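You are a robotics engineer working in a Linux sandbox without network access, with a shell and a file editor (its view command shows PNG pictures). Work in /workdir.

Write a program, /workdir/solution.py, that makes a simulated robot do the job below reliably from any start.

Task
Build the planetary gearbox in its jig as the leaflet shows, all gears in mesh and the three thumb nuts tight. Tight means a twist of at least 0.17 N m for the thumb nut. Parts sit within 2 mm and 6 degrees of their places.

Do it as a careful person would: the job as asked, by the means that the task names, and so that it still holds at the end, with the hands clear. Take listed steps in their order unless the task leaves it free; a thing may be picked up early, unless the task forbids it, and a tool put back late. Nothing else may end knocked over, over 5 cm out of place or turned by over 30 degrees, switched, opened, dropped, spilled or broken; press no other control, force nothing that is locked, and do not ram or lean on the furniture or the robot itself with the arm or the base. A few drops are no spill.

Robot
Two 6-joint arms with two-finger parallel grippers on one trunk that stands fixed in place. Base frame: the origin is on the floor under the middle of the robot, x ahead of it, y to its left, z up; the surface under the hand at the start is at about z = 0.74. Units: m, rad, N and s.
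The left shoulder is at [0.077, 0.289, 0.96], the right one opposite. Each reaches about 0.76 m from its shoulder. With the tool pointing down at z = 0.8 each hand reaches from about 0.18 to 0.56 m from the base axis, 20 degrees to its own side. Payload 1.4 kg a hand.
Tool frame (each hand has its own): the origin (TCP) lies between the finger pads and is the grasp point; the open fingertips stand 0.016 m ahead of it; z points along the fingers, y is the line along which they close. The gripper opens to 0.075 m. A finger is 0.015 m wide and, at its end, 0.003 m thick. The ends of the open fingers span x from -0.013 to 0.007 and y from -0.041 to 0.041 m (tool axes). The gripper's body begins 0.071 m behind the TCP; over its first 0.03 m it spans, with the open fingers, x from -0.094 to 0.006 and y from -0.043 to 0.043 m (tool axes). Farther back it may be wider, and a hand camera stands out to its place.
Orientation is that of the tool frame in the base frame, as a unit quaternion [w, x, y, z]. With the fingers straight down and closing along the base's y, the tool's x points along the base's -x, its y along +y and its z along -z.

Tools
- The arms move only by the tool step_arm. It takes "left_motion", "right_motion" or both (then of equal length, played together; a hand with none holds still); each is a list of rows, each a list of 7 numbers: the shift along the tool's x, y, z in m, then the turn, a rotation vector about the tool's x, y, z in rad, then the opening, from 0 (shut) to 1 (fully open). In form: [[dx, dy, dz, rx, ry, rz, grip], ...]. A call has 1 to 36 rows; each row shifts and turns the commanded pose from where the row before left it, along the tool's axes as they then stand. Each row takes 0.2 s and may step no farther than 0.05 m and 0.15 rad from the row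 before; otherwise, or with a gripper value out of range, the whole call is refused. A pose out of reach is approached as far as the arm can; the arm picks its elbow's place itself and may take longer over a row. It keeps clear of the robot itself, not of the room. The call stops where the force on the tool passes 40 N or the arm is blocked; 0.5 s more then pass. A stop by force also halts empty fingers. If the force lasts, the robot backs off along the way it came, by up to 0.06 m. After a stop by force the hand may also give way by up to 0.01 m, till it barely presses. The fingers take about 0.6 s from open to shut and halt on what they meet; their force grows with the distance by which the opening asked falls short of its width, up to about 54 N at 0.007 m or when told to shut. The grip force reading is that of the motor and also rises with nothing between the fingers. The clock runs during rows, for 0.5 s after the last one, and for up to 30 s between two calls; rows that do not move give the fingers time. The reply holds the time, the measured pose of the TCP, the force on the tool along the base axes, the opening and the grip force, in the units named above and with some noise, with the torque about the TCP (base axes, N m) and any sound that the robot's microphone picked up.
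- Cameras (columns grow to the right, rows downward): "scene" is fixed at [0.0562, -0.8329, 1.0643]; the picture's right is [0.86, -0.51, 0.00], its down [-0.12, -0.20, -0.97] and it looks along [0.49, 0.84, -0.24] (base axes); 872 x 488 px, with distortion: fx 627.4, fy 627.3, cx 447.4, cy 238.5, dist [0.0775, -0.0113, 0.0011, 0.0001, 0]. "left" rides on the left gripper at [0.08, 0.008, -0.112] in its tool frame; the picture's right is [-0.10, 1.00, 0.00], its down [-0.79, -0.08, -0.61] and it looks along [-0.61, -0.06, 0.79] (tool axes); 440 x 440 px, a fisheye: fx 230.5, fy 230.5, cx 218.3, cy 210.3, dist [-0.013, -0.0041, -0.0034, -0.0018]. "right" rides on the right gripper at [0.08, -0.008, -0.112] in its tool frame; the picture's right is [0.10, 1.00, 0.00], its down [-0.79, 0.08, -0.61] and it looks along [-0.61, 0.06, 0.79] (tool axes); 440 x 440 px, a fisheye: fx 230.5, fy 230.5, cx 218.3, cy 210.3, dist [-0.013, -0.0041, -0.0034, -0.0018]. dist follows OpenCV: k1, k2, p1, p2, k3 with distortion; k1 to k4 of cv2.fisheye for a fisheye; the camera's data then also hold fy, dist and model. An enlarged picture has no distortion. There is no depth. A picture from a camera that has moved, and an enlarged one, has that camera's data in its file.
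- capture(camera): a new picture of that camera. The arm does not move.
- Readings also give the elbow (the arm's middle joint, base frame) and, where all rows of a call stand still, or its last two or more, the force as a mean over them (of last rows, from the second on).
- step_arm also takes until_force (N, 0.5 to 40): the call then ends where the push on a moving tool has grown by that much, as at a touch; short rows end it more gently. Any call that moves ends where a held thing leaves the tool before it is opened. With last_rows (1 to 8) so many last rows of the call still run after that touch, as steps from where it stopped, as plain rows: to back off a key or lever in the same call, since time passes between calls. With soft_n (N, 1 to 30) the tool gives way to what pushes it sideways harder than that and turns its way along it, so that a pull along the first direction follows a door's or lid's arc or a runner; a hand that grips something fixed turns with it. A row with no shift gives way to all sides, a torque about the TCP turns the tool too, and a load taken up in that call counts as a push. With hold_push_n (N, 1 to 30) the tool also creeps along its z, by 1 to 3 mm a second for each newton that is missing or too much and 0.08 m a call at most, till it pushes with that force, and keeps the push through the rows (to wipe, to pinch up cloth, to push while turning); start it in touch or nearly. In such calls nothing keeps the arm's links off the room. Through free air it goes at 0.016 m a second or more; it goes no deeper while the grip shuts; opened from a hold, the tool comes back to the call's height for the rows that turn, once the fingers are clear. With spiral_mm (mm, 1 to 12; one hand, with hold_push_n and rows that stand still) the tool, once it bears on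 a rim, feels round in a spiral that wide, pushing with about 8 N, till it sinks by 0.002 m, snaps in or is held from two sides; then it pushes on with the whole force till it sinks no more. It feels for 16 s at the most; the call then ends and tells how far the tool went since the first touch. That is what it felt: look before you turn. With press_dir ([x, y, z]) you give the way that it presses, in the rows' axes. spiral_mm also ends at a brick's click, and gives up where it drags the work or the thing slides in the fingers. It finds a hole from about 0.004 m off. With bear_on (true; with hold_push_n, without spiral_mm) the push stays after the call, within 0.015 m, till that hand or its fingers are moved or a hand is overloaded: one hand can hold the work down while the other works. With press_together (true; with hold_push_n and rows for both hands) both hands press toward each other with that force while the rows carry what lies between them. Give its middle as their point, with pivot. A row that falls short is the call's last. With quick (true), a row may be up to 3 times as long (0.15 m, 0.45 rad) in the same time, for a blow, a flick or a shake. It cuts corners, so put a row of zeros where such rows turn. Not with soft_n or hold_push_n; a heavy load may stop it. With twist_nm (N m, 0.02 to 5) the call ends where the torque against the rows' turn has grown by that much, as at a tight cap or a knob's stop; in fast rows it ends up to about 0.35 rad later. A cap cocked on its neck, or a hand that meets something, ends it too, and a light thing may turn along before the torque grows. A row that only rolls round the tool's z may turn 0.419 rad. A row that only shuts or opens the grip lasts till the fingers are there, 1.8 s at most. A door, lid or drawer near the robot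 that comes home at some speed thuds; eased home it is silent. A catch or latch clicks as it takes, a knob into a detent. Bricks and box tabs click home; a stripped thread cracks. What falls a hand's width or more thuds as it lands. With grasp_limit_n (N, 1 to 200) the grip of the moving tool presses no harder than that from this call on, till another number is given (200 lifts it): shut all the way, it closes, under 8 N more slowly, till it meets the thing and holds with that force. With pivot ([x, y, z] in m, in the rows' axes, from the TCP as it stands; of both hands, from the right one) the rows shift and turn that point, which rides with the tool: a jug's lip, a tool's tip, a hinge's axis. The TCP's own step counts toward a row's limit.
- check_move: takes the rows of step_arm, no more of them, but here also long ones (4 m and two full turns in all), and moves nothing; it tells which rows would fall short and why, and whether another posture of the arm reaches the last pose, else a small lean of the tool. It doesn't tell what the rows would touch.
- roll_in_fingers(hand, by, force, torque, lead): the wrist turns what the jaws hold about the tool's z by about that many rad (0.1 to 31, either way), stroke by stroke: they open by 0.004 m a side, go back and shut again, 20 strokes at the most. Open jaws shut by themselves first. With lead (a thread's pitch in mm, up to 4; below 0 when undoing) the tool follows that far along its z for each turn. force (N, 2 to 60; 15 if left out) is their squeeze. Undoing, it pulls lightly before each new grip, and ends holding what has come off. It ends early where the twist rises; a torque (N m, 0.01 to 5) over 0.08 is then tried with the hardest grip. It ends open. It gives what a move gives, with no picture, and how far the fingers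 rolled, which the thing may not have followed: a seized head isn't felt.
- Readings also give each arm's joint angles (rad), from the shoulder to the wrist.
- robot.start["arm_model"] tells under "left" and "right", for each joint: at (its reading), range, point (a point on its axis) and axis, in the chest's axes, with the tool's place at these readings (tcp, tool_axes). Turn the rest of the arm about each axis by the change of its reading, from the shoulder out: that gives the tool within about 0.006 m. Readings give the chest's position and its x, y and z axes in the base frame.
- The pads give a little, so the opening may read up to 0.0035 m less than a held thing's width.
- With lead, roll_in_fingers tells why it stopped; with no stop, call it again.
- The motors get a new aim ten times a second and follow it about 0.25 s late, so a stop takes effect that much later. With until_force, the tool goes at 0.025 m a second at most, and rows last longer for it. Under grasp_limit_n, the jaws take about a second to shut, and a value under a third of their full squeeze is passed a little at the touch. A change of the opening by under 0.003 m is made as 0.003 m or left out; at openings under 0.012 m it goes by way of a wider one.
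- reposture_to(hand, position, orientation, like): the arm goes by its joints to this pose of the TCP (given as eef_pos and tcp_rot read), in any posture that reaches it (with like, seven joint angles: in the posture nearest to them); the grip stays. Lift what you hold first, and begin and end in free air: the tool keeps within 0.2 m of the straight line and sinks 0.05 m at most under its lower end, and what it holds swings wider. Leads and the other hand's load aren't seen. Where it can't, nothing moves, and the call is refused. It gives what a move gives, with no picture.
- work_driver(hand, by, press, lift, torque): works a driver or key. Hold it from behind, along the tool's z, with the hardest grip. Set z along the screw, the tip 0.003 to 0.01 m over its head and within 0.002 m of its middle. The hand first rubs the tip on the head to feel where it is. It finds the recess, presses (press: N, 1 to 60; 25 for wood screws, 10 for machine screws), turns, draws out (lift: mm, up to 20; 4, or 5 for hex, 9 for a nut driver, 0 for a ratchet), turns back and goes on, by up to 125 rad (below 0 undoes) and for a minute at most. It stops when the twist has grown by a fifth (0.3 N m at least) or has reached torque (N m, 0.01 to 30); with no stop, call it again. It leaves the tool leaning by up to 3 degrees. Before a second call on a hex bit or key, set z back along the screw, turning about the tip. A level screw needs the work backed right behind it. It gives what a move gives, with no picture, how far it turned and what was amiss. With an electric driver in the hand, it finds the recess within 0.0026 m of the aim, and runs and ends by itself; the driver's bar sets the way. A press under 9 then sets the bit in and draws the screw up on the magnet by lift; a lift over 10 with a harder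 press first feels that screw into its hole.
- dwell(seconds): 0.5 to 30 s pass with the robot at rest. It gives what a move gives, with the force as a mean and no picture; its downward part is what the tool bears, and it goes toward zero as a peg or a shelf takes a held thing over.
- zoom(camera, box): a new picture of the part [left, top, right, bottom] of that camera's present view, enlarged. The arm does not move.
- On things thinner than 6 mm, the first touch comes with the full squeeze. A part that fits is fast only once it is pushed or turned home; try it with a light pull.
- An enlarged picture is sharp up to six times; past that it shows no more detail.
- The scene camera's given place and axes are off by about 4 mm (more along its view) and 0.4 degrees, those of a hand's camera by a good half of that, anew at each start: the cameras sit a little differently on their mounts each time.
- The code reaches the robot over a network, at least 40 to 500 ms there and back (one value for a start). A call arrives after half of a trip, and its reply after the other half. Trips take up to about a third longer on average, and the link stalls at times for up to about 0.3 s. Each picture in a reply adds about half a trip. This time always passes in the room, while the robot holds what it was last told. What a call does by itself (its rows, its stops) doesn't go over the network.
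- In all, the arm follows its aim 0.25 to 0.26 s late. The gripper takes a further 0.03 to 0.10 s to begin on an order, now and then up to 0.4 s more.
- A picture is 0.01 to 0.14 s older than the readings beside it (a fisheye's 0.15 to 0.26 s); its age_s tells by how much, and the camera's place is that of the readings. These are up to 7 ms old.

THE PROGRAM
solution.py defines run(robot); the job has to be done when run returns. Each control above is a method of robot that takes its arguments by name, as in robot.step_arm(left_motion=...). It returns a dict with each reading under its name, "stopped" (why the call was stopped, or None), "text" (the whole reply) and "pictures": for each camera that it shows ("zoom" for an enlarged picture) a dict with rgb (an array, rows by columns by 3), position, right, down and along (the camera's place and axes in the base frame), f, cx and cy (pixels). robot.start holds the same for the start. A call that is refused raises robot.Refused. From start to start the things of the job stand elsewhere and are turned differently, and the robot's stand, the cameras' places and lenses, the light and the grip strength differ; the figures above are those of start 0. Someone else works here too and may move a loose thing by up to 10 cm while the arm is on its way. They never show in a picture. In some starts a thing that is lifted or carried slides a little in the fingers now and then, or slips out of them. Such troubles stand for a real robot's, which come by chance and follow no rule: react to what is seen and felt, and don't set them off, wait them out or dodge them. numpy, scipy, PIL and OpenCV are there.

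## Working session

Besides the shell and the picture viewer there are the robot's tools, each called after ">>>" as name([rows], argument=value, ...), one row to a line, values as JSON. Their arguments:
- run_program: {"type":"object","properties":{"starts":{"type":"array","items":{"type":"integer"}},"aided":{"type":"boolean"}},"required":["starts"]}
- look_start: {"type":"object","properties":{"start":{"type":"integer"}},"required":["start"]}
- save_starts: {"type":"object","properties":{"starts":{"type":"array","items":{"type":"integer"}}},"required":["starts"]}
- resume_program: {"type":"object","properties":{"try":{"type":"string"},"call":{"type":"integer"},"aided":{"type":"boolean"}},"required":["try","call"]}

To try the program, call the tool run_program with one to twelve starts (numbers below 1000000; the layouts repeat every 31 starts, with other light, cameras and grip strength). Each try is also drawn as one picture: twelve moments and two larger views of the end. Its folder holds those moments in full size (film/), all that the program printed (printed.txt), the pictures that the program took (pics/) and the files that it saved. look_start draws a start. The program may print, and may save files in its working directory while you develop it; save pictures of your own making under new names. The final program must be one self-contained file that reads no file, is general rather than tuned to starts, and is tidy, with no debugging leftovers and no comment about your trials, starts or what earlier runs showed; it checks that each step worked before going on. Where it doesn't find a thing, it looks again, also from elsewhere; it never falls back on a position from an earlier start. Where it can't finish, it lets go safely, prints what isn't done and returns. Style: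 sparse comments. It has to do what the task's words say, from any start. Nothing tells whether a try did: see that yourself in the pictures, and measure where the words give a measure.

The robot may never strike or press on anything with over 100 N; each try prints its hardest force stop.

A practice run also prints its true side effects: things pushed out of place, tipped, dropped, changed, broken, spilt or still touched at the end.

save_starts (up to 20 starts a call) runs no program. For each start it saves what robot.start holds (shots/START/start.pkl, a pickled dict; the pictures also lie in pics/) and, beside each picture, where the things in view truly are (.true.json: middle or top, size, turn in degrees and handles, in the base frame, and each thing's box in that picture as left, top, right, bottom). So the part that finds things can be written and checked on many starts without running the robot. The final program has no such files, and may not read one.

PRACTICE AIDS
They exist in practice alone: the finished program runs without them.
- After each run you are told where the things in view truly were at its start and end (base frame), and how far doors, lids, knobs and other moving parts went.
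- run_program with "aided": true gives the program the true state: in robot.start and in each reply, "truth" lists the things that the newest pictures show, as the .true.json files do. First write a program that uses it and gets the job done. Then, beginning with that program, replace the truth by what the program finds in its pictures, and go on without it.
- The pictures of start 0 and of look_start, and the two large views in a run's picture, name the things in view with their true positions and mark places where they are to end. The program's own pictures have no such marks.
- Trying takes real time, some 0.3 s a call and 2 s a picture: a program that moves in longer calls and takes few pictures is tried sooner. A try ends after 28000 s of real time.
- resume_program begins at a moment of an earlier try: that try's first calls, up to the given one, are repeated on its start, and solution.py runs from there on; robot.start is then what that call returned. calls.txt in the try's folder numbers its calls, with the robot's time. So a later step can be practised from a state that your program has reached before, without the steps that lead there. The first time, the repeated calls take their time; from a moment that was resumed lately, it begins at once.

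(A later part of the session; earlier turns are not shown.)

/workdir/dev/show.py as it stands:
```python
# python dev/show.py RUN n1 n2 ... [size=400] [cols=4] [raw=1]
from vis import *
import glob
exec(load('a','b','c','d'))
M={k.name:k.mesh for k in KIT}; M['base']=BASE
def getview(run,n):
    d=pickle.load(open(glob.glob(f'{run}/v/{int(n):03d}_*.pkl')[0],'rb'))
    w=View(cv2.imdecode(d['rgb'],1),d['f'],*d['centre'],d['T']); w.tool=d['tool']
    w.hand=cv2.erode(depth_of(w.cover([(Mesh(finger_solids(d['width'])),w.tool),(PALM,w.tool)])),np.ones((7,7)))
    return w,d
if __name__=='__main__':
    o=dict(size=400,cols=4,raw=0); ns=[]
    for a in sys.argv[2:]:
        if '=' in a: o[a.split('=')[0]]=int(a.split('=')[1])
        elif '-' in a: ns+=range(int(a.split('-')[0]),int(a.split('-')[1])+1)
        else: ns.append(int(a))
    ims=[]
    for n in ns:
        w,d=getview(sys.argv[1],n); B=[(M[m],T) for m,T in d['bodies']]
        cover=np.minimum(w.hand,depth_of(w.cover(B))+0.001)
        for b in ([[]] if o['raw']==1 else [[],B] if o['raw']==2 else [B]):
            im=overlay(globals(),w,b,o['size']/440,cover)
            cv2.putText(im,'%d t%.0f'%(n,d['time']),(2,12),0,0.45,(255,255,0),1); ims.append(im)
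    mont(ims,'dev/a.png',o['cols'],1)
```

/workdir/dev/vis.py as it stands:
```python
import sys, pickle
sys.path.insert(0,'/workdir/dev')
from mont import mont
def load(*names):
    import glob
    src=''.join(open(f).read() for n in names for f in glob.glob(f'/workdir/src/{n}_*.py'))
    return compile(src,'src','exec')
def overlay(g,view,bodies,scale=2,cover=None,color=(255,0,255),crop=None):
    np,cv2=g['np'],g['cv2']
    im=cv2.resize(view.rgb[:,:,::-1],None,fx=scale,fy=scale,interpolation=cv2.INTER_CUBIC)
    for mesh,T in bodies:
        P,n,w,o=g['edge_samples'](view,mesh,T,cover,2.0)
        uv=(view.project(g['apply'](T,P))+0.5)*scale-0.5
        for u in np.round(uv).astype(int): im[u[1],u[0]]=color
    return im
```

```bash
cd /workdir; cat dev/tr.sh dev/tf.sh dev/tn.sh; for s in 0 4 21; do echo "##### $s"; grep -n "=== STEP 16" -A400 runs/022_start$s/trace.txt | grep -v "jig v\|lower\|approach\|ranged" | cut -c1-190 | head -70; done
```

```text
#!/bin/bash
# condensed trace
grep -E "PICK|TROUBLE|WIGGLE|PLACED|STOP|SET DOWN|mesh error|lacking|TEXT|CRASH|END| no edge${2:+|$2}" /workdir/runs/$1/trace.txt | sed -E 's/^\[ *([0-9]+)\.[0-9] #([0-9]+) r([0-9]+)\]/\1 #\2/; s/ sight.*//' | cut -c1-${W:-150}
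#!/bin/bash
# full trace from a pattern on
sed -n "/$2/,\$p" /workdir/runs/$1/trace.txt | grep -v -E "${X:-^\[.*\] jig v| goal |final |CHECKPOINT}" | sed -E 's/^\[ *([0-9]+)\.[0-9] #([0-9]+) r([0-9]+)\]/\1 #\2/; s/ sight.*//; s/STOP stopped in row ([0-9]+) \((left|right) hand\): (.{0,38}).*/STOP r\1 \3/' | cut -c1-${W:-140} | head -${3:-100}
#!/bin/bash
# tn.sh RUN FROM N : picks, identifies, truth
sed -n "/$2/,\$p" /workdir/runs/$1/trace.txt | grep -E "PICK|TROUBLE|PLACED|SET DOWN|identify|TRUE|release|===|OFF${E:+|$E}" | sed -E 's/^\[ *([0-9]+)\.[0-9] #([0-9]+) r([0-9]+)\]/\1/; s/thumb nut/nut/; s/ slack.*//; s/is not where it was thought to be/lost/; s/identify/id/; s/ +/ /g' | cut -c1-${W:-120} | head -${3:-60}
##### 0
1633:[1312.0 #928 r4194] === STEP 16 thumb nut
1634-[1312.0 #928 r4194] PICK thumb nut right lean 28 in part 28 tilt 1 w 24.20 slack 0.77
1635-[1312.0 #929 r4197]     TRUE ring gear [-3.2 20.4 28.4] yaw 31 tilt 0
1636-[1312.0 #929 r4197]     TRUE ring gear [8.9 13.2 9.5] yaw -89 tilt 0
1637-[1316.2 #930 r4198]     TRUE ring gear [-3.2 20.4 28.4] yaw 31 tilt 0
1638-[1316.2 #930 r4198]     TRUE ring gear [8.9 13.2 9.5] yaw -89 tilt 0
1639-[1316.2 #930 r4199] identify v420 thumb nut OK edge 0.59 col 0.74 n 453 tilt 0 [-134.4 -37.8 -15.6] low 753.9
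1640-[1316.2 #931 r4201]     TRUE ring gear [-3.2 20.4 28.4] yaw 31 tilt 0
1641-[1316.2 #931 r4201]     TRUE ring gear [8.9 13.2 9.5] yaw -89 tilt 0
1642-[1318.8 #932 r4201]     TRUE ring gear [-3.2 20.4 28.4] yaw 31 tilt 0
1643-[1318.8 #932 r4201]     TRUE ring gear [8.9 13.2 9.5] yaw -89 tilt 0
1644-[1319.6 #933 r4202]     TRUE ring gear [-3.2 20.4 28.4] yaw 31 tilt 0
1645-[1319.6 #933 r4202]     TRUE ring gear [8.9 13.2 9.5] yaw -89 tilt 0
1647-[1321.1 #934 r4206]     TRUE ring gear [-3.2 20.4 28.4] yaw 31 tilt 0
1648-[1321.1 #934 r4206]     TRUE ring gear [8.9 13.2 9.5] yaw -89 tilt 0
1649-[1322.1 #934 r4206]  picked width 23.8 [-0.3 -0.6 0.9 0.0 0.0 0.2] [0.2 -1.1 2.0]
1650-[1322.1 #934 r4206]  goal [52.0 0.0 50.9 51.4] drop 0.00 lean 29 slack 0.74
1651-[1322.1 #935 r4216]     TRUE ring gear [-3.2 20.4 28.4] yaw 31 tilt 0
1652-[1322.1 #935 r4216]     TRUE ring gear [8.9 13.2 9.5] yaw -89 tilt 0
1653-[1328.0 #936 r4216]     TRUE ring gear [-3.2 20.4 28.4] yaw 31 tilt 0
1654-[1328.0 #936 r4216]     TRUE ring gear [8.9 13.2 9.5] yaw -89 tilt 0
1656-[1328.0 #937 r4217]     TRUE ring gear [-1.3 21.5 30.6] yaw 31 tilt 0
1657-[1328.0 #937 r4217]     TRUE ring gear [10.8 14.7 11.6] yaw -89 tilt 0
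1659-[1328.0 #938 r4218]     TRUE ring gear [-1.3 21.5 30.6] yaw 31 tilt 0
1660-[1328.0 #938 r4218]     TRUE ring gear [10.8 14.7 11.6] yaw -89 tilt 0
1662-[1328.0 #938 r4218] held v424 thumb nut edge 0.51 width 23.8 change [-0.1 -0.8 0.1 0.3 0.6 0.4]
1663-[1328.0 #939 r4220]     TRUE ring gear [-1.3 21.5 30.6] yaw 31 tilt 0
1664-[1328.0 #939 r4220]     TRUE ring gear [10.8 14.7 11.6] yaw -89 tilt 0
1665-[1328.0 #939 r4220] review v425 middle c [-0.2 0.4 20.7 44.9] input su [0.7 0.1 25.1 26.7] planet [-23.2 6.8 25.3 77.2] planet [5.9 -22.7 25.3 139.4] planet [17.1 17.0 25.3 16.8]
1666-[1328.0 #939 r4220]  goal [52.0 0.0 50.9 51.4] drop 0.00 lean 29 slack 0.77
1667-[1328.0 #940 r4221]     TRUE ring gear [-1.3 21.5 30.6] yaw 31 tilt 0
1668-[1328.0 #940 r4221]     TRUE ring gear [10.8 14.7 11.6] yaw -89 tilt 0
1669-[1330.6 #941 r4222]     TRUE ring gear [-1.3 21.5 30.6] yaw 31 tilt 0
1670-[1330.6 #941 r4222]     TRUE ring gear [10.8 14.7 11.6] yaw -89 tilt 0
1671-[1331.5 #942 r4223]     TRUE ring gear [-1.3 21.5 30.6] yaw 31 tilt 0
1672-[1331.5 #942 r4223]     TRUE ring gear [10.8 14.7 11.6] yaw -89 tilt 0
1673-[1332.3 #943 r4226]     TRUE ring gear [-1.3 21.5 30.6] yaw 31 tilt 0
1674-[1332.3 #943 r4226]     TRUE ring gear [10.8 14.7 11.6] yaw -89 tilt 0
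1675-[1333.2 #944 r4232]     TRUE ring gear [-1.3 21.5 30.6] yaw 31 tilt 0
1676-[1333.2 #944 r4232]     TRUE ring gear [10.8 14.7 11.6] yaw -89 tilt 0
1678-[1334.1 #945 r4242]     TRUE input sun gear [3.9 13.7 42.7] yaw 119 tilt 0
1679-[1334.1 #945 r4242]     TRUE planet gear [10.4 -9.2 32.8] yaw 47 tilt 0
1680-[1334.1 #945 r4242]     TRUE ring gear [-0.3 20.5 30.6] yaw 31 tilt 0
1681-[1334.1 #945 r4242]     TRUE ring gear [10.8 14.7 11.6] yaw -89 tilt 0
1682-[1335.2 #945 r4242] STOP stopped in row 1 (right hand): the force on the tool changed by as much as was asked; the commanded pose now lies on the row's lin
1684-[1335.2 #946 r4272]     TRUE ring gear [-0.3 21.5 30.6] yaw 31 tilt 0
1685-[1335.2 #946 r4272]     TRUE ring gear [11.8 14.7 11.6] yaw -89 tilt 0
1686-[1339.0 #946 r4272]  WIGGLE 1.50 [-1.1 -0.2 -1.2 0.5 -0.4 0.9] F [0.3 1.0 6.7]
1687-[1339.0 #947 r4282]     TRUE ring gear [-0.3 21.5 30.6] yaw 31 tilt 0
1688-[1339.0 #947 r4282]     TRUE ring gear [11.8 14.7 11.6] yaw -89 tilt 0
1689-[1340.3 #947 r4282] STOP stopped in row 1 (right hand): the force on the tool changed by as much as was asked; the commanded pose now lies on the row's lin
1691-[1340.3 #948 r4295]     TRUE output bearing [2.8 13.4 3.7] yaw 153 tilt 2
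1692-[1340.3 #948 r4295]     TRUE output carrier [-3.1 11.3 5.7] yaw 110 tilt 2
1693-[1340.3 #948 r4295]     TRUE middle carrier [5.8 16.7 33.6] yaw -44 tilt 2
1694-[1340.3 #948 r4295]     TRUE middle sun gear [1.9 12.6 26.7] yaw 136 tilt 2
1695-[1340.3 #948 r4295]     TRUE input sun gear [1.9 12.7 46.7] yaw 119 tilt 2
1696-[1340.3 #948 r4295]     TRUE planet gear [-21.3 18.0 35.7] yaw -13 tilt 3
1697-[1340.3 #948 r4295]     TRUE planet gear [21.2 -2.0 18.7] yaw 99 tilt 2
1698-[1340.3 #948 r4295]     TRUE planet gear [18.5 30.0 36.5] yaw -71 tilt 2
1699-[1340.3 #948 r4295]     TRUE planet gear [6.3 36.6 18.5] yaw 39 tilt 2
1700-[1340.3 #948 r4295]     TRUE planet gear [9.5 -10.2 35.8] yaw 46 tilt 2
1701-[1340.3 #948 r4295]     TRUE planet gear [-19.9 3.9 17.8] yaw 6 tilt 2
1702-[1340.3 #948 r4295]     TRUE ring gear [-2.3 19.5 34.6] yaw 31 tilt 2
1703-[1340.3 #948 r4295]     TRUE ring gear [9.8 13.7 14.6] yaw -89 tilt 2
1704-[1340.3 #948 r4295]     TRUE gearbox spider [-5.4 23.5 46.6] yaw 31 tilt 2
1705-[1340.3 #948 r4295]     TRUE thumb nut [-26.2 57.1 57.4] yaw -132 tilt 2
1706-[1342.0 #949 r4296]     TRUE ring gear [-2.3 19.5 34.6] yaw 31 tilt 2
1707-[1342.0 #949 r4296]     TRUE ring gear [9.8 13.7 14.6] yaw -89 tilt 2
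1709-[1342.0 #950 r4299]     TRUE ring gear [-1.4 20.1 29.8] yaw 32 tilt 2
1710-[1342.0 #950 r4299]     TRUE ring gear [10.2 13.7 9.6] yaw -88 tilt 2
##### 4
1461:[1372.4 #851 r4625] === STEP 16 thumb nut
1462-[1372.4 #851 r4625] PICK thumb nut left lean 33 in part 49 tilt 34 w 24.20 slack 0.86
1463-[1372.4 #852 r4628]     TRUE ring gear [-0.8 -6.8 28.0] yaw 149 tilt 0
1464-[1372.4 #852 r4628]     TRUE ring gear [10.2 -0.8 9.0] yaw -90 tilt 0
1465-[1376.6 #853 r4631]     TRUE ring gear [-0.8 -6.8 28.0] yaw 149 tilt 0
1466-[1376.6 #853 r4631]     TRUE ring gear [10.2 -0.8 9.0] yaw -90 tilt 0
1467-[1380.4 #854 r4632]     TRUE ring gear [-0.8 -6.8 28.0] yaw 149 tilt 0
1468-[1380.4 #854 r4632]     TRUE ring gear [10.2 -0.8 9.0] yaw -90 tilt 0
1469-[1380.4 #854 r4633] identify v402 thumb nut OK edge 0.57 col 0.49 n 388 tilt 35 [-147.9 -134.5 -29.5] low 739.6
1470-[1380.4 #854 r4633]  NOT PICKED width 54.5 [0.1 1.9 27.2 -0.4 1.8 0.7] [0.3 -0.2 1.0]
1471-[1380.4 #854 r4633] PICK thumb nut left lean 28 in part 42 tilt 35 w 24.20 slack 0.79
1472-[1380.4 #855 r4636]     TRUE ring gear [-0.8 -6.8 28.0] yaw 149 tilt 0
1473-[1380.4 #855 r4636]     TRUE ring gear [10.2 -0.8 9.0] yaw -90 tilt 0
1474-[1383.6 #856 r4636]     TRUE ring gear [-0.8 -6.8 28.0] yaw 149 tilt 0
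1475-[1383.6 #856 r4636]     TRUE ring gear [10.2 -0.8 9.0] yaw -90 tilt 0
1476-[1383.6 #856 r4637] identify v403 thumb nut OK edge 0.60 col 0.61 n 418 tilt 36 [-148.1 -134.6 -29.5] low 739.6
1477-[1383.6 #857 r4639]     TRUE ring gear [-0.8 -6.8 28.0] yaw 149 tilt 0
1478-[1383.6 #857 r4639]     TRUE ring gear [10.2 -0.8 9.0] yaw -90 tilt 0
1479-[1386.4 #858 r4640]     TRUE ring gear [-0.8 -6.8 28.0] yaw 149 tilt 0
1480-[1386.4 #858 r4640]     TRUE ring gear [10.2 -0.8 9.0] yaw -90 tilt 0
1481-[1387.4 #859 r4641]     TRUE ring gear [-0.8 -6.8 28.0] yaw 149 tilt 0
1482-[1387.4 #859 r4641]     TRUE ring gear [10.2 -0.8 9.0] yaw -90 tilt 0
1484-[1389.1 #860 r4643]     TRUE ring gear [-0.8 -6.8 28.0] yaw 149 tilt 0
1485-[1389.1 #860 r4643]     TRUE ring gear [10.2 -0.8 9.0] yaw -90 tilt 0
1486-[1390.5 #860 r4643]  picked width 23.8 [-0.2 0.1 0.2 0.0 -0.3 0.0] [-0.8 0.4 -0.1]
1487-[1390.5 #860 r4643]  goal [52.0 0.0 50.9 -154.3] drop 0.00 lean 42 slack 0.69
1488-[1390.5 #861 r4651]     TRUE ring gear [-0.8 -6.8 28.0] yaw 149 tilt 0
1489-[1390.5 #861 r4651]     TRUE ring gear [10.2 -0.8 9.0] yaw -90 tilt 0
1490-[1397.1 #862 r4652]     TRUE ring gear [-0.8 -6.8 28.0] yaw 149 tilt 0
1491-[1397.1 #862 r4652]     TRUE ring gear [10.2 -0.8 9.0] yaw -90 tilt 0
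1493-[1397.1 #863 r4656]     TRUE ring gear [1.1 -7.2 29.0] yaw 149 tilt 0
1494-[1397.1 #863 r4656]     TRUE ring gear [11.0 -0.5 9.7] yaw -90 tilt 0
1495-[1401.0 #864 r4657]     TRUE ring gear [1.1 -7.2 29.0] yaw 149 tilt 0
1496-[1401.0 #864 r4657]     TRUE ring gear [11.0 -0.5 9.7] yaw -90 tilt 0
1498-[1401.0 #865 r4658]     TRUE ring gear [1.1 -7.2 29.0] yaw 149 tilt 0
1499-[1401.0 #865 r4658]     TRUE ring gear [11.0 -0.5 9.7] yaw -90 tilt 0
1501-[1401.0 #865 r4658] held v407 thumb nut edge 0.60 width 23.8 change [1.8 0.9 -0.6 -3.9 0.0 0.4]
1502-[1401.0 #866 r4660]     TRUE ring gear [1.1 -7.2 29.0] yaw 149 tilt 0
1503-[1401.0 #866 r4660]     TRUE ring gear [11.0 -0.5 9.7] yaw -90 tilt 0
1504-[1401.0 #866 r4660] review v408 middle c [-0.2 -0.4 20.7 38.5] input su [-0.4 -0.3 25.1 -52.1] planet [-22.5 8.3 25.3 -129.1] planet [3.4 -24.1 25.3 -128.5] planet [20.9 15.0 25.3 -31.0
1505-[1401.0 #866 r4660]  goal [52.0 0.0 50.9 -154.3] drop 0.00 lean 46 slack 0.89
1506-[1401.0 #867 r4662]     TRUE ring gear [1.1 -7.2 29.0] yaw 149 tilt 0
1507-[1401.0 #867 r4662]     TRUE ring gear [11.0 -0.5 9.7] yaw -90 tilt 0
1508-[1404.1 #868 r4663]     TRUE ring gear [1.1 -7.2 29.0] yaw 149 tilt 0
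1509-[1404.1 #868 r4663]     TRUE ring gear [11.0 -0.5 9.7] yaw -90 tilt 0
1510-[1405.1 #869 r4665]     TRUE ring gear [1.1 -7.2 29.0] yaw 149 tilt 0
1511-[1405.1 #869 r4665]     TRUE ring gear [11.0 -0.5 9.7] yaw -90 tilt 0
1512-[1406.0 #870 r4666]     TRUE ring gear [1.1 -7.2 29.0] yaw 149 tilt 0
1513-[1406.0 #870 r4666]     TRUE ring gear [11.0 -0.5 9.7] yaw -90 tilt 0
1514-[1407.0 #871 r4667]     TRUE ring gear [1.1 -7.2 29.0] yaw 149 tilt 0
1515-[1407.0 #871 r4667]     TRUE ring gear [11.0 -0.5 9.7] yaw -90 tilt 0
1516-[1408.0 #872 r4668]     TRUE ring gear [1.1 -7.2 29.0] yaw 149 tilt 0
1517-[1408.0 #872 r4668]     TRUE ring gear [11.0 -0.5 9.7] yaw -90 tilt 0
1519-[1408.9 #873 r4670]     TRUE ring gear [1.1 -7.2 29.0] yaw 149 tilt 0
1520-[1408.9 #873 r4670]     TRUE ring gear [11.0 -0.5 9.7] yaw -90 tilt 0
1521-[1409.8 #874 r4671]     TRUE ring gear [1.1 -7.2 29.0] yaw 149 tilt 0
1522-[1409.8 #874 r4671]     TRUE ring gear [11.0 -0.5 9.7] yaw -90 tilt 0
1524-[1410.9 #875 r4672]     TRUE ring gear [1.1 -7.2 29.0] yaw 149 tilt 0
1525-[1410.9 #875 r4672]     TRUE ring gear [11.0 -0.5 9.7] yaw -90 tilt 0
1527-[1410.9 #876 r4673]     TRUE ring gear [2.9 -6.7 28.4] yaw 148 tilt 0
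1528-[1410.9 #876 r4673]     TRUE ring gear [12.5 -0.0 8.9] yaw -91 tilt 0
1530-[1410.9 #877 r4674]     TRUE ring gear [2.9 -6.7 28.4] yaw 148 tilt 0
1531-[1410.9 #877 r4674]     TRUE ring gear [12.5 -0.0 8.9] yaw -91 tilt 0
1533-[1410.9 #877 r4675] held v412 thumb nut edge 0.58 width 23.8 change [0.1 -0.0 -0.2 0.3 -0.0 0.2]
1534-[1410.9 #877 r4675]  on course [1.0 -0.1 -0.5 -0.2 0.5 -0.9]
1535-[1410.9 #878 r4677]     TRUE ring gear [2.9 -6.7 28.4] yaw 148 tilt 0
1536-[1410.9 #878 r4677]     TRUE ring gear [12.5 -0.0 8.9] yaw -91 tilt 0
1538-[1413.8 #879 r4681]     TRUE ring gear [2.9 -6.7 28.4] yaw 148 tilt 0
1539-[1413.8 #879 r4681]     TRUE ring gear [12.5 -0.0 8.9] yaw -91 tilt 0
1540-[1417.1 #879 r4681]  orbit -60 got -59 [1.9 -1.1 5.2] F [-5.1 2.3 1.0] twist 0.100 w 23.8
##### 21
1378:[1151.8 #777 r3570] === STEP 16 thumb nut
1379-[1151.8 #777 r3570] PICK thumb nut right lean 29 in part 35 tilt 60 w 24.20 slack 0.56
1380-[1151.8 #778 r3574]     TRUE ring gear [20.1 -4.3 28.7] yaw -91 tilt 0
1381-[1151.8 #778 r3574]     TRUE ring gear [20.3 -4.2 9.7] yaw -91 tilt 0
1382-[1157.1 #779 r3574]     TRUE ring gear [20.1 -4.3 28.7] yaw -91 tilt 0
1383-[1157.1 #779 r3574]     TRUE ring gear [20.3 -4.2 9.7] yaw -91 tilt 0
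1384-[1157.1 #779 r3575] identify v367 thumb nut OK edge 0.52 col 0.66 n 450 tilt 60 [-107.1 -359.9 -22.6] low 744.4
1385-[1157.1 #780 r3577]     TRUE ring gear [20.1 -4.3 28.7] yaw -91 tilt 0
1386-[1157.1 #780 r3577]     TRUE ring gear [20.3 -4.2 9.7] yaw -91 tilt 0
1387-[1159.7 #781 r3578]     TRUE ring gear [20.1 -4.3 28.7] yaw -91 tilt 0
1388-[1159.7 #781 r3578]     TRUE ring gear [20.3 -4.2 9.7] yaw -91 tilt 0
1389-[1160.6 #782 r3579]     TRUE ring gear [20.1 -4.3 28.7] yaw -91 tilt 0
1390-[1160.6 #782 r3579]     TRUE ring gear [20.3 -4.2 9.7] yaw -91 tilt 0
1392-[1162.1 #783 r3582]     TRUE ring gear [20.1 -4.3 28.7] yaw -91 tilt 0
1393-[1162.1 #783 r3582]     TRUE ring gear [20.3 -4.2 9.7] yaw -91 tilt 0
1394-[1163.5 #783 r3582]  picked width 23.8 [1.2 -1.3 -0.6 -0.1 -0.1 -0.3] [1.8 -1.6 1.3]
1395-[1163.5 #783 r3582]  goal [52.0 0.0 50.9 -77.1] drop 0.00 lean 35 slack 0.94
1396-[1163.5 #784 r3590]     TRUE ring gear [20.1 -4.3 28.7] yaw -91 tilt 0
1397-[1163.5 #784 r3590]     TRUE ring gear [20.3 -4.2 9.7] yaw -91 tilt 0
1398-[1163.5 #784 r3590]     TRUE thumb nut [65.9 -1.8 74.0] yaw -160 tilt 1
1399-[1170.3 #785 r3591]     TRUE ring gear [20.1 -4.3 28.7] yaw -91 tilt 0
1400-[1170.3 #785 r3591]     TRUE ring gear [20.3 -4.2 9.7] yaw -91 tilt 0
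1402-[1170.3 #786 r3592]     TRUE ring gear [20.6 -1.1 29.6] yaw -90 tilt 0
1403-[1170.3 #786 r3592]     TRUE ring gear [20.6 -1.2 10.6] yaw -90 tilt 0
1405-[1170.3 #787 r3593]     TRUE ring gear [20.6 -1.1 29.6] yaw -90 tilt 0
1406-[1170.3 #787 r3593]     TRUE ring gear [20.6 -1.2 10.6] yaw -90 tilt 0
1408-[1170.3 #787 r3593] held v371 thumb nut edge 0.53 width 23.8 change [-2.1 0.3 -0.3 1.7 -0.8 0.7]
1409-[1170.3 #788 r3595]     TRUE ring gear [20.6 -1.1 29.6] yaw -90 tilt 0
1410-[1170.3 #788 r3595]     TRUE ring gear [20.6 -1.2 10.6] yaw -90 tilt 0
1411-[1170.3 #788 r3595] review v372 middle c [0.4 0.4 20.7 49.9] input su [-0.7 0.7 25.1 110.8] planet [15.8 18.6 25.3 -118.6] planet [-23.4 4.6 25.3 -85.2] planet [8.3 -22.0 25.3 -88.3]
1412-[1170.3 #788 r3595]  goal [52.0 0.0 50.9 -77.1] drop 0.00 lean 34 slack 0.95
1413-[1170.3 #789 r3597]     TRUE ring gear [20.6 -1.1 29.6] yaw -90 tilt 0
1414-[1170.3 #789 r3597]     TRUE ring gear [20.6 -1.2 10.6] yaw -90 tilt 0
1415-[1170.3 #789 r3597]     TRUE thumb nut [64.5 -2.3 64.7] yaw -158 tilt 0
1416-[1173.3 #790 r3598]     TRUE ring gear [20.6 -1.1 29.6] yaw -90 tilt 0
1417-[1173.3 #790 r3598]     TRUE ring gear [20.6 -1.2 10.6] yaw -90 tilt 0
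1418-[1174.2 #791 r3599]     TRUE ring gear [20.6 -1.1 29.6] yaw -90 tilt 0
1419-[1174.2 #791 r3599]     TRUE ring gear [20.6 -1.2 10.6] yaw -90 tilt 0
1421-[1175.1 #792 r3603]     TRUE ring gear [20.6 -1.1 29.6] yaw -90 tilt 0
1422-[1175.1 #792 r3603]     TRUE ring gear [20.6 -1.2 10.6] yaw -90 tilt 0
1423-[1175.9 #793 r3610]     TRUE ring gear [20.6 -1.1 29.6] yaw -90 tilt 0
1424-[1175.9 #793 r3610]     TRUE ring gear [20.6 -1.2 10.6] yaw -90 tilt 0
1426-[1176.8 #794 r3612]     TRUE ring gear [20.6 -1.1 29.6] yaw -90 tilt 0
1427-[1176.8 #794 r3612]     TRUE ring gear [20.6 -1.2 10.6] yaw -90 tilt 0
1429-[1176.8 #795 r3615]     TRUE ring gear [21.0 1.9 29.1] yaw -90 tilt 0
1430-[1176.8 #795 r3615]     TRUE ring gear [20.6 1.2 10.2] yaw -90 tilt 0
1432-[1176.8 #796 r3619]     TRUE ring gear [21.0 1.9 29.1] yaw -90 tilt 0
1433-[1176.8 #796 r3619]     TRUE ring gear [20.6 1.2 10.2] yaw -90 tilt 0
1435-[1176.8 #796 r3619] held v376 thumb nut edge 0.50 width 23.8 change [0.2 -0.0 -0.2 0.3 0.3 0.2]
1436-[1176.8 #796 r3619]  OFF COURSE [1.1 3.4 -1.4 -2.4 1.5 -0.1]
1437-[1176.8 #797 r3632]     TRUE ring gear [20.0 1.9 29.2] yaw -90 tilt 0
1438-[1176.8 #797 r3632]     TRUE ring gear [20.6 1.2 10.2] yaw -90 tilt 0
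1439-[1176.8 #797 r3632]     TRUE thumb nut [68.0 3.2 66.0] yaw -157 tilt 1
1440-[1179.8 #798 r3633]     TRUE ring gear [20.0 1.9 29.2] yaw -90 tilt 0
1441-[1179.8 #798 r3633]     TRUE ring gear [20.6 1.2 10.2] yaw -90 tilt 0
1443-[1179.8 #799 r3634]     TRUE ring gear [20.0 1.9 27.9] yaw -90 tilt 0
1444-[1179.8 #799 r3634]     TRUE ring gear [20.6 1.2 8.9] yaw -90 tilt 0
1446-[1179.8 #800 r3635]     TRUE ring gear [20.0 1.9 27.9] yaw -90 tilt 0
1447-[1179.8 #800 r3635]     TRUE ring gear [20.6 1.2 8.9] yaw -90 tilt 0
1449-[1179.8 #800 r3635] held v380 thumb nut edge 0.50 width 23.8 change [1.9 -0.3 -3.4 0.4 -1.4 0.3]
1450-[1179.8 #801 r3636]     TRUE ring gear [20.0 1.9 27.9] yaw -90 tilt 0
1451-[1179.8 #801 r3636]     TRUE ring gear [20.6 1.2 8.9] yaw -90 tilt 0
1452-[1179.8 #801 r3637] review v381 middle c [0.4 0.4 20.7 49.9] input su [-0.3 2.6 25.1 111.1] planet [15.8 18.6 25.3 -119.0] planet [-23.4 4.6 25.3 -85.6] planet [8.3 -22.0 25.3 -88.7]
1453-[1179.8 #801 r3637]  goal [52.0 0.0 50.9 -77.1] drop 0.00 lean 36 slack 0.96
1454-[1179.8 #802 r3638]     TRUE ring gear [20.0 1.9 27.9] yaw -90 tilt 0
1455-[1179.8 #802 r3638]     TRUE ring gear [20.6 1.2 8.9] yaw -90 tilt 0
1456-[1179.8 #802 r3638]     TRUE thumb nut [68.8 0.9 63.9] yaw -157 tilt 2
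1457-[1182.8 #803 r3639]     TRUE ring gear [20.0 1.9 27.9] yaw -90 tilt 0
1458-[1182.8 #803 r3639]     TRUE ring gear [20.6 1.2 8.9] yaw -90 tilt 0
1459-[1182.8 #803 r3639]     TRUE thumb nut [67.7 -0.2 61.0] yaw -157 tilt 3
```

```bash
cd /workdir; cat > dev/tq.sh <<'EOF'
#!/bin/bash
# tq.sh RUN FROM [n] [skip]: compact trace; X = regex to drop
sed -n "/$2/,\$p" /workdir/runs/$1/trace.txt | grep -v -E "TRUE ring|^\[.*\] jig v|CHECKPOINT| ranged | review | approach |review v${X:+|$X}" | sed -E 's/^\[ *([0-9]+)\.[0-9] #([0-9]+) r([0-9]+)\]/\1/; s/thumb nut/nut/; s/STOP stopped in row ([0-9]+) \((left|right) hand\): (.{0,30}).*/STOP r\1 \3/; s/is not where it was thought to be/lost/; s/identify/id/; s/ +/ /g' | cut -c1-${W:-130} | tail -n +${4:-1} | head -${3:-60}
EOF
chmod +x dev/tq.sh; dev/tq.sh 022_start0 "=== STEP 16" 100 | grep -v "TRUE \(planet\|middle\|input\|output\)"
```

```text
1312 === STEP 16 nut
1312 PICK nut right lean 28 in part 28 tilt 1 w 24.20 slack 0.77
1316 id v420 nut OK edge 0.59 col 0.74 n 453 tilt 0 [-134.4 -37.8 -15.6] low 753.9
1321 lower [1.4 -0.3 16.7 0.3 0.1 0.2] -> [-0.4 -0.8 0.8 0.3 0.2 0.3] F [-0.5 -0.9 1.5]
1322 picked width 23.8 [-0.3 -0.6 0.9 0.0 0.0 0.2] [0.2 -1.1 2.0]
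1322 goal [52.0 0.0 50.9 51.4] drop 0.00 lean 29 slack 0.74
1328 held v424 nut edge 0.51 width 23.8 change [-0.1 -0.8 0.1 0.3 0.6 0.4]
1328 goal [52.0 0.0 50.9 51.4] drop 0.00 lean 29 slack 0.77
1335 STOP r1 the force on the tool changed 
1335 lower [-0.3 0.3 3.5 -0.1 0.1 -0.0] -> [-0.9 1.5 2.3 0.2 0.1 0.2] F [-0.7 -0.1 2.2]
1339 WIGGLE 1.50 [-1.1 -0.2 -1.2 0.5 -0.4 0.9] F [0.3 1.0 6.7]
1340 STOP r1 the force on the tool changed 
1340 lower [-1.1 -0.2 1.2 0.5 -0.4 0.9] -> [-1.6 1.0 1.6 0.1 -0.0 0.8] F [-4.5 -2.1 0.8]
1340 TRUE gearbox spider [-5.4 23.5 46.6] yaw 31 tilt 2
1340 TRUE nut [-26.2 57.1 57.4] yaw -132 tilt 2
1342 held v429 nut edge 0.55 width 23.1 change [-1.8 -0.0 2.9 4.0 -2.7 6.7]
1342 goal [52.0 0.0 50.9 51.4] drop 0.00 lean 29 slack 0.73
1342 TRUE gearbox spider [9.8 29.9 43.1] yaw 29 tilt 5
1342 TRUE nut [-9.9 63.7 51.4] yaw -134 tilt 5
1345 STOP r6 the held thing left the tool; 
1345 TROUBLE the right arm was stopped on its way
1345 SET DOWN nut
1346 TROUBLE the nut lost
1346 SURVEY ['nut']
1348 id v431 nut no edge 0.39 col 0.24 n 100 tilt 83 [105.7 66.9 -31.8] low 741.7
1348 id v432 nut no edge 0.37 col 0.30 n 175 tilt 47 [5.3 116.5 -21.9] low 751.8
1348 id v433 nut no edge 0.29 col 0.49 n 196 tilt 47 [116.4 55.6 -20.0] low 754.8
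1348 id v434 nut no edge 0.25 col 0.23 n 139 tilt 55 [32.7 -10.7 50.7] low 819.9
1348 id v435 nut no edge 0.33 col 0.00 n 58 tilt 74 [-14.8 -48.4 6.8] low 772.3
1348 id v436 nut OK edge 0.61 col 0.53 n 257 tilt 5 [-15.0 -36.6 53.0] low 823.7
1348 scan v437 [50.2 -2.2 -22.0]
1348 lacking []
1348 PICK nut right lean 25 in part 21 tilt 5 w 24.20 slack 1.05
1358 id v438 nut OK edge 0.59 col 0.84 n 385 tilt 5 [-16.7 -37.7 53.8] low 824.4
1363 lower [-0.6 0.4 18.1 0.1 0.2 0.4] -> [-0.3 0.7 -0.2 0.1 0.1 0.4] F [0.3 -0.1 0.4]
1364 picked width 23.4 [-0.4 0.7 -1.7 0.1 0.1 0.3] [-1.4 -1.0 0.4]
1364 goal [52.0 0.0 50.9 -51.4] drop 0.00 lean 24 slack 0.59
1364 TRUE gearbox spider [72.6 43.9 48.7] yaw 24 tilt 12
1364 TRUE hand crank [-67.4 -100.2 -6.8] yaw 51 tilt 0
1364 TRUE nut [56.8 81.6 52.7] yaw -138 tilt 12
1367 NO SIDE VIEW
1367 held v441 nut edge 0.44 width 23.4 change [2.8 0.8 -2.1 -0.2 10.6 0.8]
1367 goal [52.0 0.0 50.9 -51.4] drop 0.00 lean 34 slack 0.96
1367 TRUE gearbox spider [79.0 62.9 42.8] yaw 25 tilt 7
1367 TRUE hand crank [-58.0 -76.9 -8.0] yaw 51 tilt 0
1367 TRUE nut [63.2 99.7 49.9] yaw -138 tilt 7
1373 NO SIDE VIEW
1373 held v445 nut edge 0.45 width 23.3 change [1.2 -0.0 -0.8 0.8 8.6 0.1]
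1373 goal [52.0 0.0 50.9 -51.4] drop 0.00 lean 43 slack 1.18
```

```bash
cd /workdir; python - <<'EOF'
import pickle,glob
d=pickle.load(open(sorted(glob.glob('runs/022_start0/v/42*'))[0],'rb'))
print([ (t['name'],t.get('centre')) for t in d['truth']])
EOF
```

```text
[('output bearing', [0.491, -0.03, 0.776]), ('output carrier', [0.486, -0.032, 0.778]), ('middle carrier', [0.496, -0.026, 0.806]), ('middle sun gear', [0.491, -0.03, 0.799]), ('input sun gear', [0.492, -0.03, 0.819]), ('planet gear', [0.469, -0.023, 0.809]), ('planet gear', [0.509, -0.046, 0.791]), ('planet gear', [0.509, -0.013, 0.809]), ('planet gear', [0.496, -0.007, 0.791]), ('planet gear', [0.497, -0.053, 0.809]), ('planet gear', [0.469, -0.038, 0.791]), ('ring gear', [0.487, -0.023, 0.807]), ('ring gear', [0.499, -0.03, 0.788]), ('gearbox spider', [0.485, -0.019, 0.82]), ('hand crank', [0.409, -0.158, 0.768]), ('thumb nut', [0.465, 0.015, 0.83])]
```

```bash
cd /workdir; dev/tq.sh 022_start21 "=== STEP 16" 64 | grep -v "TRUE \(planet\|middle\|input\|output\)"
```

```text
1151 === STEP 16 nut
1151 PICK nut right lean 29 in part 35 tilt 60 w 24.20 slack 0.56
1157 id v367 nut OK edge 0.52 col 0.66 n 450 tilt 60 [-107.1 -359.9 -22.6] low 744.4
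1162 lower [0.2 1.3 15.7 0.3 0.1 0.2] -> [0.9 0.1 0.7 0.2 -0.0 0.1] F [-2.4 2.1 0.9]
1163 picked width 23.8 [1.2 -1.3 -0.6 -0.1 -0.1 -0.3] [1.8 -1.6 1.3]
1163 goal [52.0 0.0 50.9 -77.1] drop 0.00 lean 35 slack 0.94
1163 TRUE nut [65.9 -1.8 74.0] yaw -160 tilt 1
1170 held v371 nut edge 0.53 width 23.8 change [-2.1 0.3 -0.3 1.7 -0.8 0.7]
1170 goal [52.0 0.0 50.9 -77.1] drop 0.00 lean 34 slack 0.95
1170 TRUE nut [64.5 -2.3 64.7] yaw -158 tilt 0
1176 lower [0.2 -0.3 4.8 0.0 0.1 -0.0] -> [0.6 -0.1 -0.2 -0.1 -0.1 0.1] F [0.6 1.5 1.5]
1176 held v376 nut edge 0.50 width 23.8 change [0.2 -0.0 -0.2 0.3 0.3 0.2]
1176 OFF COURSE [1.1 3.4 -1.4 -2.4 1.5 -0.1]
1176 TRUE nut [68.0 3.2 66.0] yaw -157 tilt 1
1179 held v380 nut edge 0.50 width 23.8 change [1.9 -0.3 -3.4 0.4 -1.4 0.3]
1179 goal [52.0 0.0 50.9 -77.1] drop 0.00 lean 36 slack 0.96
1179 TRUE nut [68.8 0.9 63.9] yaw -157 tilt 2
1182 TRUE nut [67.7 -0.2 61.0] yaw -157 tilt 3
1183 TRUE nut [66.7 -1.3 58.0] yaw -157 tilt 3
1185 TRUE nut [67.7 -0.3 60.0] yaw -157 tilt 3
1187 TRUE nut [68.7 -0.3 57.9] yaw -157 tilt 3
1188 lower [0.3 -0.3 4.6 0.0 -0.1 -0.0] -> [1.5 -0.3 1.0 0.2 -0.6 -0.0] F [0.2 -0.7 5.2]
1188 held v385 nut edge 0.50 width 23.8 change [0.5 -0.0 -0.8 -0.5 0.2 -0.2]
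1188 on course [1.5 0.3 2.5 -0.6 -0.0 0.4]
1192 lower [1.4 0.4 2.6 -0.6 -0.0 0.3] -> [1.8 0.2 1.6 0.2 -0.7 0.3] F [-0.9 -0.7 5.0]
1196 WIGGLE 2.00 [0.8 1.4 0.8 0.9 -1.1 0.7] F [1.3 -0.7 4.4]
1196 TRUE nut [71.5 -0.1 60.0] yaw -158 tilt 3
1199 lower [0.8 1.4 2.4 0.9 -1.1 0.7] -> [3.2 1.2 2.1 0.2 -1.2 0.2] F [1.1 0.0 7.2]
1199 TRUE nut [70.7 0.3 67.0] yaw -158 tilt 3
1201 held v389 nut edge 0.55 width 23.8 change [-2.3 0.4 4.1 -0.1 2.5 0.5]
1201 goal [52.0 0.0 50.9 -77.1] drop 0.00 lean 40 slack 1.11
1208 lower [-0.0 0.5 5.6 0.0 -0.2 0.2] -> [0.4 1.5 0.2 0.1 -0.6 0.2] F [0.1 0.6 1.8]
1208 held v394 nut edge 0.53 width 23.8 change [0.1 0.0 -0.1 -0.0 0.0 -0.0]
1208 OFF COURSE [0.8 3.6 1.3 -0.3 -0.1 0.2]
1208 TRUE nut [66.3 1.1 67.3] yaw -158 tilt 5
1211 held v398 nut edge 0.54 width 23.8 change [-0.1 0.0 0.1 0.3 -0.0 0.3]
1211 goal [52.0 0.0 50.9 -77.1] drop 0.00 lean 42 slack 1.17
1218 lower [0.2 0.0 4.9 -0.0 -0.1 -0.1] -> [-0.0 0.7 -1.2 0.0 -0.4 -0.1] F [1.7 -0.1 0.3]
1218 held v403 nut edge 0.55 width 23.8 change [0.0 -0.0 -0.1 -0.0 0.1 -0.0]
1218 OFF COURSE [-3.6 1.2 7.5 -1.2 -4.1 -0.4]
1218 TRUE nut [61.3 -1.0 69.8] yaw -158 tilt 7
1221 held v407 nut edge 0.52 width 23.8 change [-0.1 0.0 0.1 -0.1 -0.0 -0.0]
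1221 goal [52.0 0.0 50.9 -77.1] drop 0.00 lean 40 slack 1.07
1221 TRUE nut [65.1 0.8 72.0] yaw -157 tilt 7
1224 TRUE nut [66.0 -1.0 66.2] yaw -157 tilt 7
1229 lower [1.2 0.7 5.9 0.4 -0.3 0.1] -> [1.5 1.9 4.9 0.7 -0.5 0.2] F [0.4 -0.4 9.3]
1233 WIGGLE 3.50 [2.1 1.6 0.1 1.2 -0.9 0.5] F [0.6 -1.1 7.9]
1233 TRUE nut [68.0 -1.2 65.2] yaw -157 tilt 8
1235 STOP r1 the force on the tool changed 
1235 lower [2.1 1.6 5.0 1.2 -0.9 0.5] -> [2.9 2.4 6.3 1.1 -0.8 0.7] F [2.1 0.3 3.7]
1236 TROUBLE the nut does not go in
1236 SET DOWN nut
1236 TRUE nut [66.0 0.5 78.1] yaw -157 tilt 8
1239 held v409 nut edge 0.55 width 23.8 change [0.1 0.0 -0.1 -0.2 0.3 0.1]
1243 TRUE nut [-75.7 126.6 -13.2] yaw 174 tilt 3
1247 held v410 nut edge 0.55 width 23.8 change [-0.0 0.0 0.1 -0.2 -0.2 -0.1]
1247 TRUE nut [-74.7 124.8 -27.1] yaw 173 tilt 3
1249 STOP r4 the force on the tool changed 
1249 lower [-0.5 0.0 15.0 -0.0 0.2 0.2] -> [-0.1 0.6 1.7 0.2 -0.0 0.3] F [0.1 -0.1 1.5]
1249 release tilt 3 lean 33
1249 TRUE nut [-75.7 124.9 -27.1] yaw 173 tilt 0
1251 id v411 nut OK edge 0.60 col 0.76 n 359 tilt 1 [-90.4 128.4 -26.9] low 754.2
1251 PICK nut right lean 29 in part 28 tilt 1 w 24.20 slack 1.16
1255 id v412 nut OK edge 0.54 col 0.76 n 458 tilt 0 [-89.1 126.5 -27.3] low 753.6
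```

```bash
cd /workdir; dev/tq.sh 022_start4 "=== STEP 16" 60 14| grep -v "TRUE \(planet\|middle\|input\|output\)"
```

```text
1410 on course [1.0 -0.1 -0.5 -0.2 0.5 -0.9]
1413 lower [1.3 0.0 -0.4 -0.2 0.5 -1.0] -> [-0.9 0.5 0.1 -0.0 -0.1 -0.4] F [0.3 0.7 -1.8]
1417 orbit -60 got -59 [1.9 -1.1 5.2] F [-5.1 2.3 1.0] twist 0.100 w 23.8
1417 release tilt 5 lean 47
1419 id v415 nut no edge 0.31 col 0.53 n 151 tilt 93 [57.3 -6.3 49.3] low 815.5
1428 id v418 nut no edge 0.27 col 0.07 n 194 tilt 90 [43.6 -7.3 50.6] low 815.8
1434 id v421 nut no edge 0.32 col 0.27 n 227 tilt 140 [59.1 1.9 68.9] low 833.8
1434 TROUBLE the nut lost
1434 SURVEY ['nut']
1439 id v422 nut OK edge 0.66 col 0.66 n 167 tilt 1 [153.7 40.0 -29.2] low 742.1
1439 scan v423 [51.3 0.0 -18.0]
1439 lacking []
1439 TROUBLE the nut lost
1439 SURVEY ['nut']
1443 id v424 nut OK edge 0.69 col 0.70 n 193 tilt 0 [154.6 40.6 -30.2] low 741.3
1443 scan v425 [153.8 40.0 -18.9]
1443 lacking []
1443 TROUBLE the nut lost
1443 SURVEY ['nut']
1447 id v426 nut OK edge 0.70 col 0.71 n 192 tilt 1 [153.9 40.7 -30.5] low 740.9
1447 scan v427 [154.7 40.6 -18.9]
1447 lacking []
1447 TROUBLE the nut lost
1447 SURVEY ['nut']
1450 id v428 nut OK edge 0.68 col 0.69 n 194 tilt 1 [153.2 40.9 -30.0] low 741.4
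1450 scan v429 [154.0 40.6 -18.9]
1450 lacking []
1450 TROUBLE the nut lost
1450 SURVEY ['nut']
1453 id v430 nut OK edge 0.67 col 0.68 n 194 tilt 1 [152.3 41.7 -30.2] low 741.2
1453 scan v431 [153.3 40.9 -18.9]
1453 lacking []
1453 PICK nut left lean 48 in part 49 tilt 1 w 24.20 slack 0.32
1462 id v432 nut OK edge 0.44 col 0.58 n 439 tilt 0 [153.3 38.7 -30.7] low 740.7
1467 lower [1.0 0.1 19.9 -0.2 -0.0 -0.1] -> [1.5 0.1 -0.7 -0.3 -0.1 -0.1] F [-4.7 1.3 0.7]
1469 picked width 23.0 [3.3 -1.0 1.5 -0.6 -0.6 -0.2] [3.5 -1.7 2.3]
1469 goal [52.0 0.0 50.9 -25.7] drop 0.00 lean 50 slack 0.95
1473 held v436 nut edge 0.69 width 23.0 change [-0.6 2.1 1.8 -4.1 -0.2 -3.7]
1473 goal [52.0 0.0 50.9 -25.7] drop 0.00 lean 50 slack 0.95
1483 lower [-0.3 -0.1 3.9 -0.1 0.2 -0.3] -> [0.6 -0.5 -0.3 -0.3 0.1 -0.1] F [1.3 -0.4 0.3]
1483 held v441 nut edge 0.68 width 22.8 change [0.1 0.1 0.7 -0.8 0.2 0.2]
1483 on course [1.3 0.6 -0.4 0.1 -0.4 0.2]
1486 lower [1.1 0.5 -0.5 0.1 -0.4 0.2] -> [0.8 0.3 -0.3 0.0 -0.1 0.0] F [-2.5 2.4 -1.8]
1490 orbit -60 got -60 [2.1 -2.9 4.5] F [3.1 -1.2 3.2] twist 0.025 w 22.8
1490 release tilt 1 lean 50
1507 id v444 nut OK edge 0.67 col 0.79 n 352 tilt 0 [52.2 -0.3 57.8] low 824.4
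1507 PLACED nut [0.2 -0.2 -0.4 -0.4 0.2 -9.6]
1507 SCREW right pitch 28 range 97 -47 [52.0 0.0 50.9]
1507 TRUE gearbox spider [-18.7 25.9 45.5] yaw 31 tilt 0
```

```bash
cd /workdir; grep -E "jig v(36[89]|37[0-9]|38[0-4]) |ranged v3[78]" runs/022_start21/trace.txt | cut -c1-140; python dev/show.py runs/022_start21 368 369 371 373 374 376 377 378 size=400 cols=4
```

```text
[1170.3 #785 r3591] jig v368 edge 0.76 n 244 change [-0.2 -2.9 -1.1 0.1 -0.4 -0.4]
[1170.3 #786 r3592] jig v369 edge 0.83 n 448 change [-1.1 1.2 -1.6 -0.1 0.2 -0.2]
[1170.3 #787 r3593]  ranged v370 no edge 0.71 n 17 miss -0.2 angle 71
[1176.8 #794 r3612] jig v373 edge 0.65 n 253 change [0.3 -1.9 -0.1 2.2 -1.4 -0.1]
[1176.8 #795 r3615] jig v374 edge 0.83 n 433 change [-1.6 3.6 -0.8 -2.3 1.6 -0.1]
[1176.8 #796 r3619]  ranged v375 no edge 0.55 n 19 miss -0.8 angle 71
[1179.8 #798 r3633] jig v377 edge 0.75 n 227 change [-0.0 -0.2 1.3 -0.1 0.1 0.3]
[1179.8 #799 r3634] jig v378 edge 0.83 n 439 change [-1.7 3.8 -2.2 -2.1 1.4 -0.2]
[1179.8 #800 r3635]  ranged v379 by -4.5 edge 0.49 n 20 miss 0.4 angle 71
[1188.8 #810 r3657] jig v382 edge 0.66 n 255 change [-0.6 -0.2 -1.3 1.0 -0.2 0.1]
[1188.8 #811 r3660] jig v383 edge 0.82 n 448 change [-0.9 3.6 -1.3 -3.1 1.6 -0.3]
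[1188.8 #812 r3664]  ranged v384 by -5.3 edge 0.42 n 28 miss 0.3 angle 72
[1201.1 #823 r3745]  ranged v388 no edge 0.34 n 17 miss 0.1 angle 72
```

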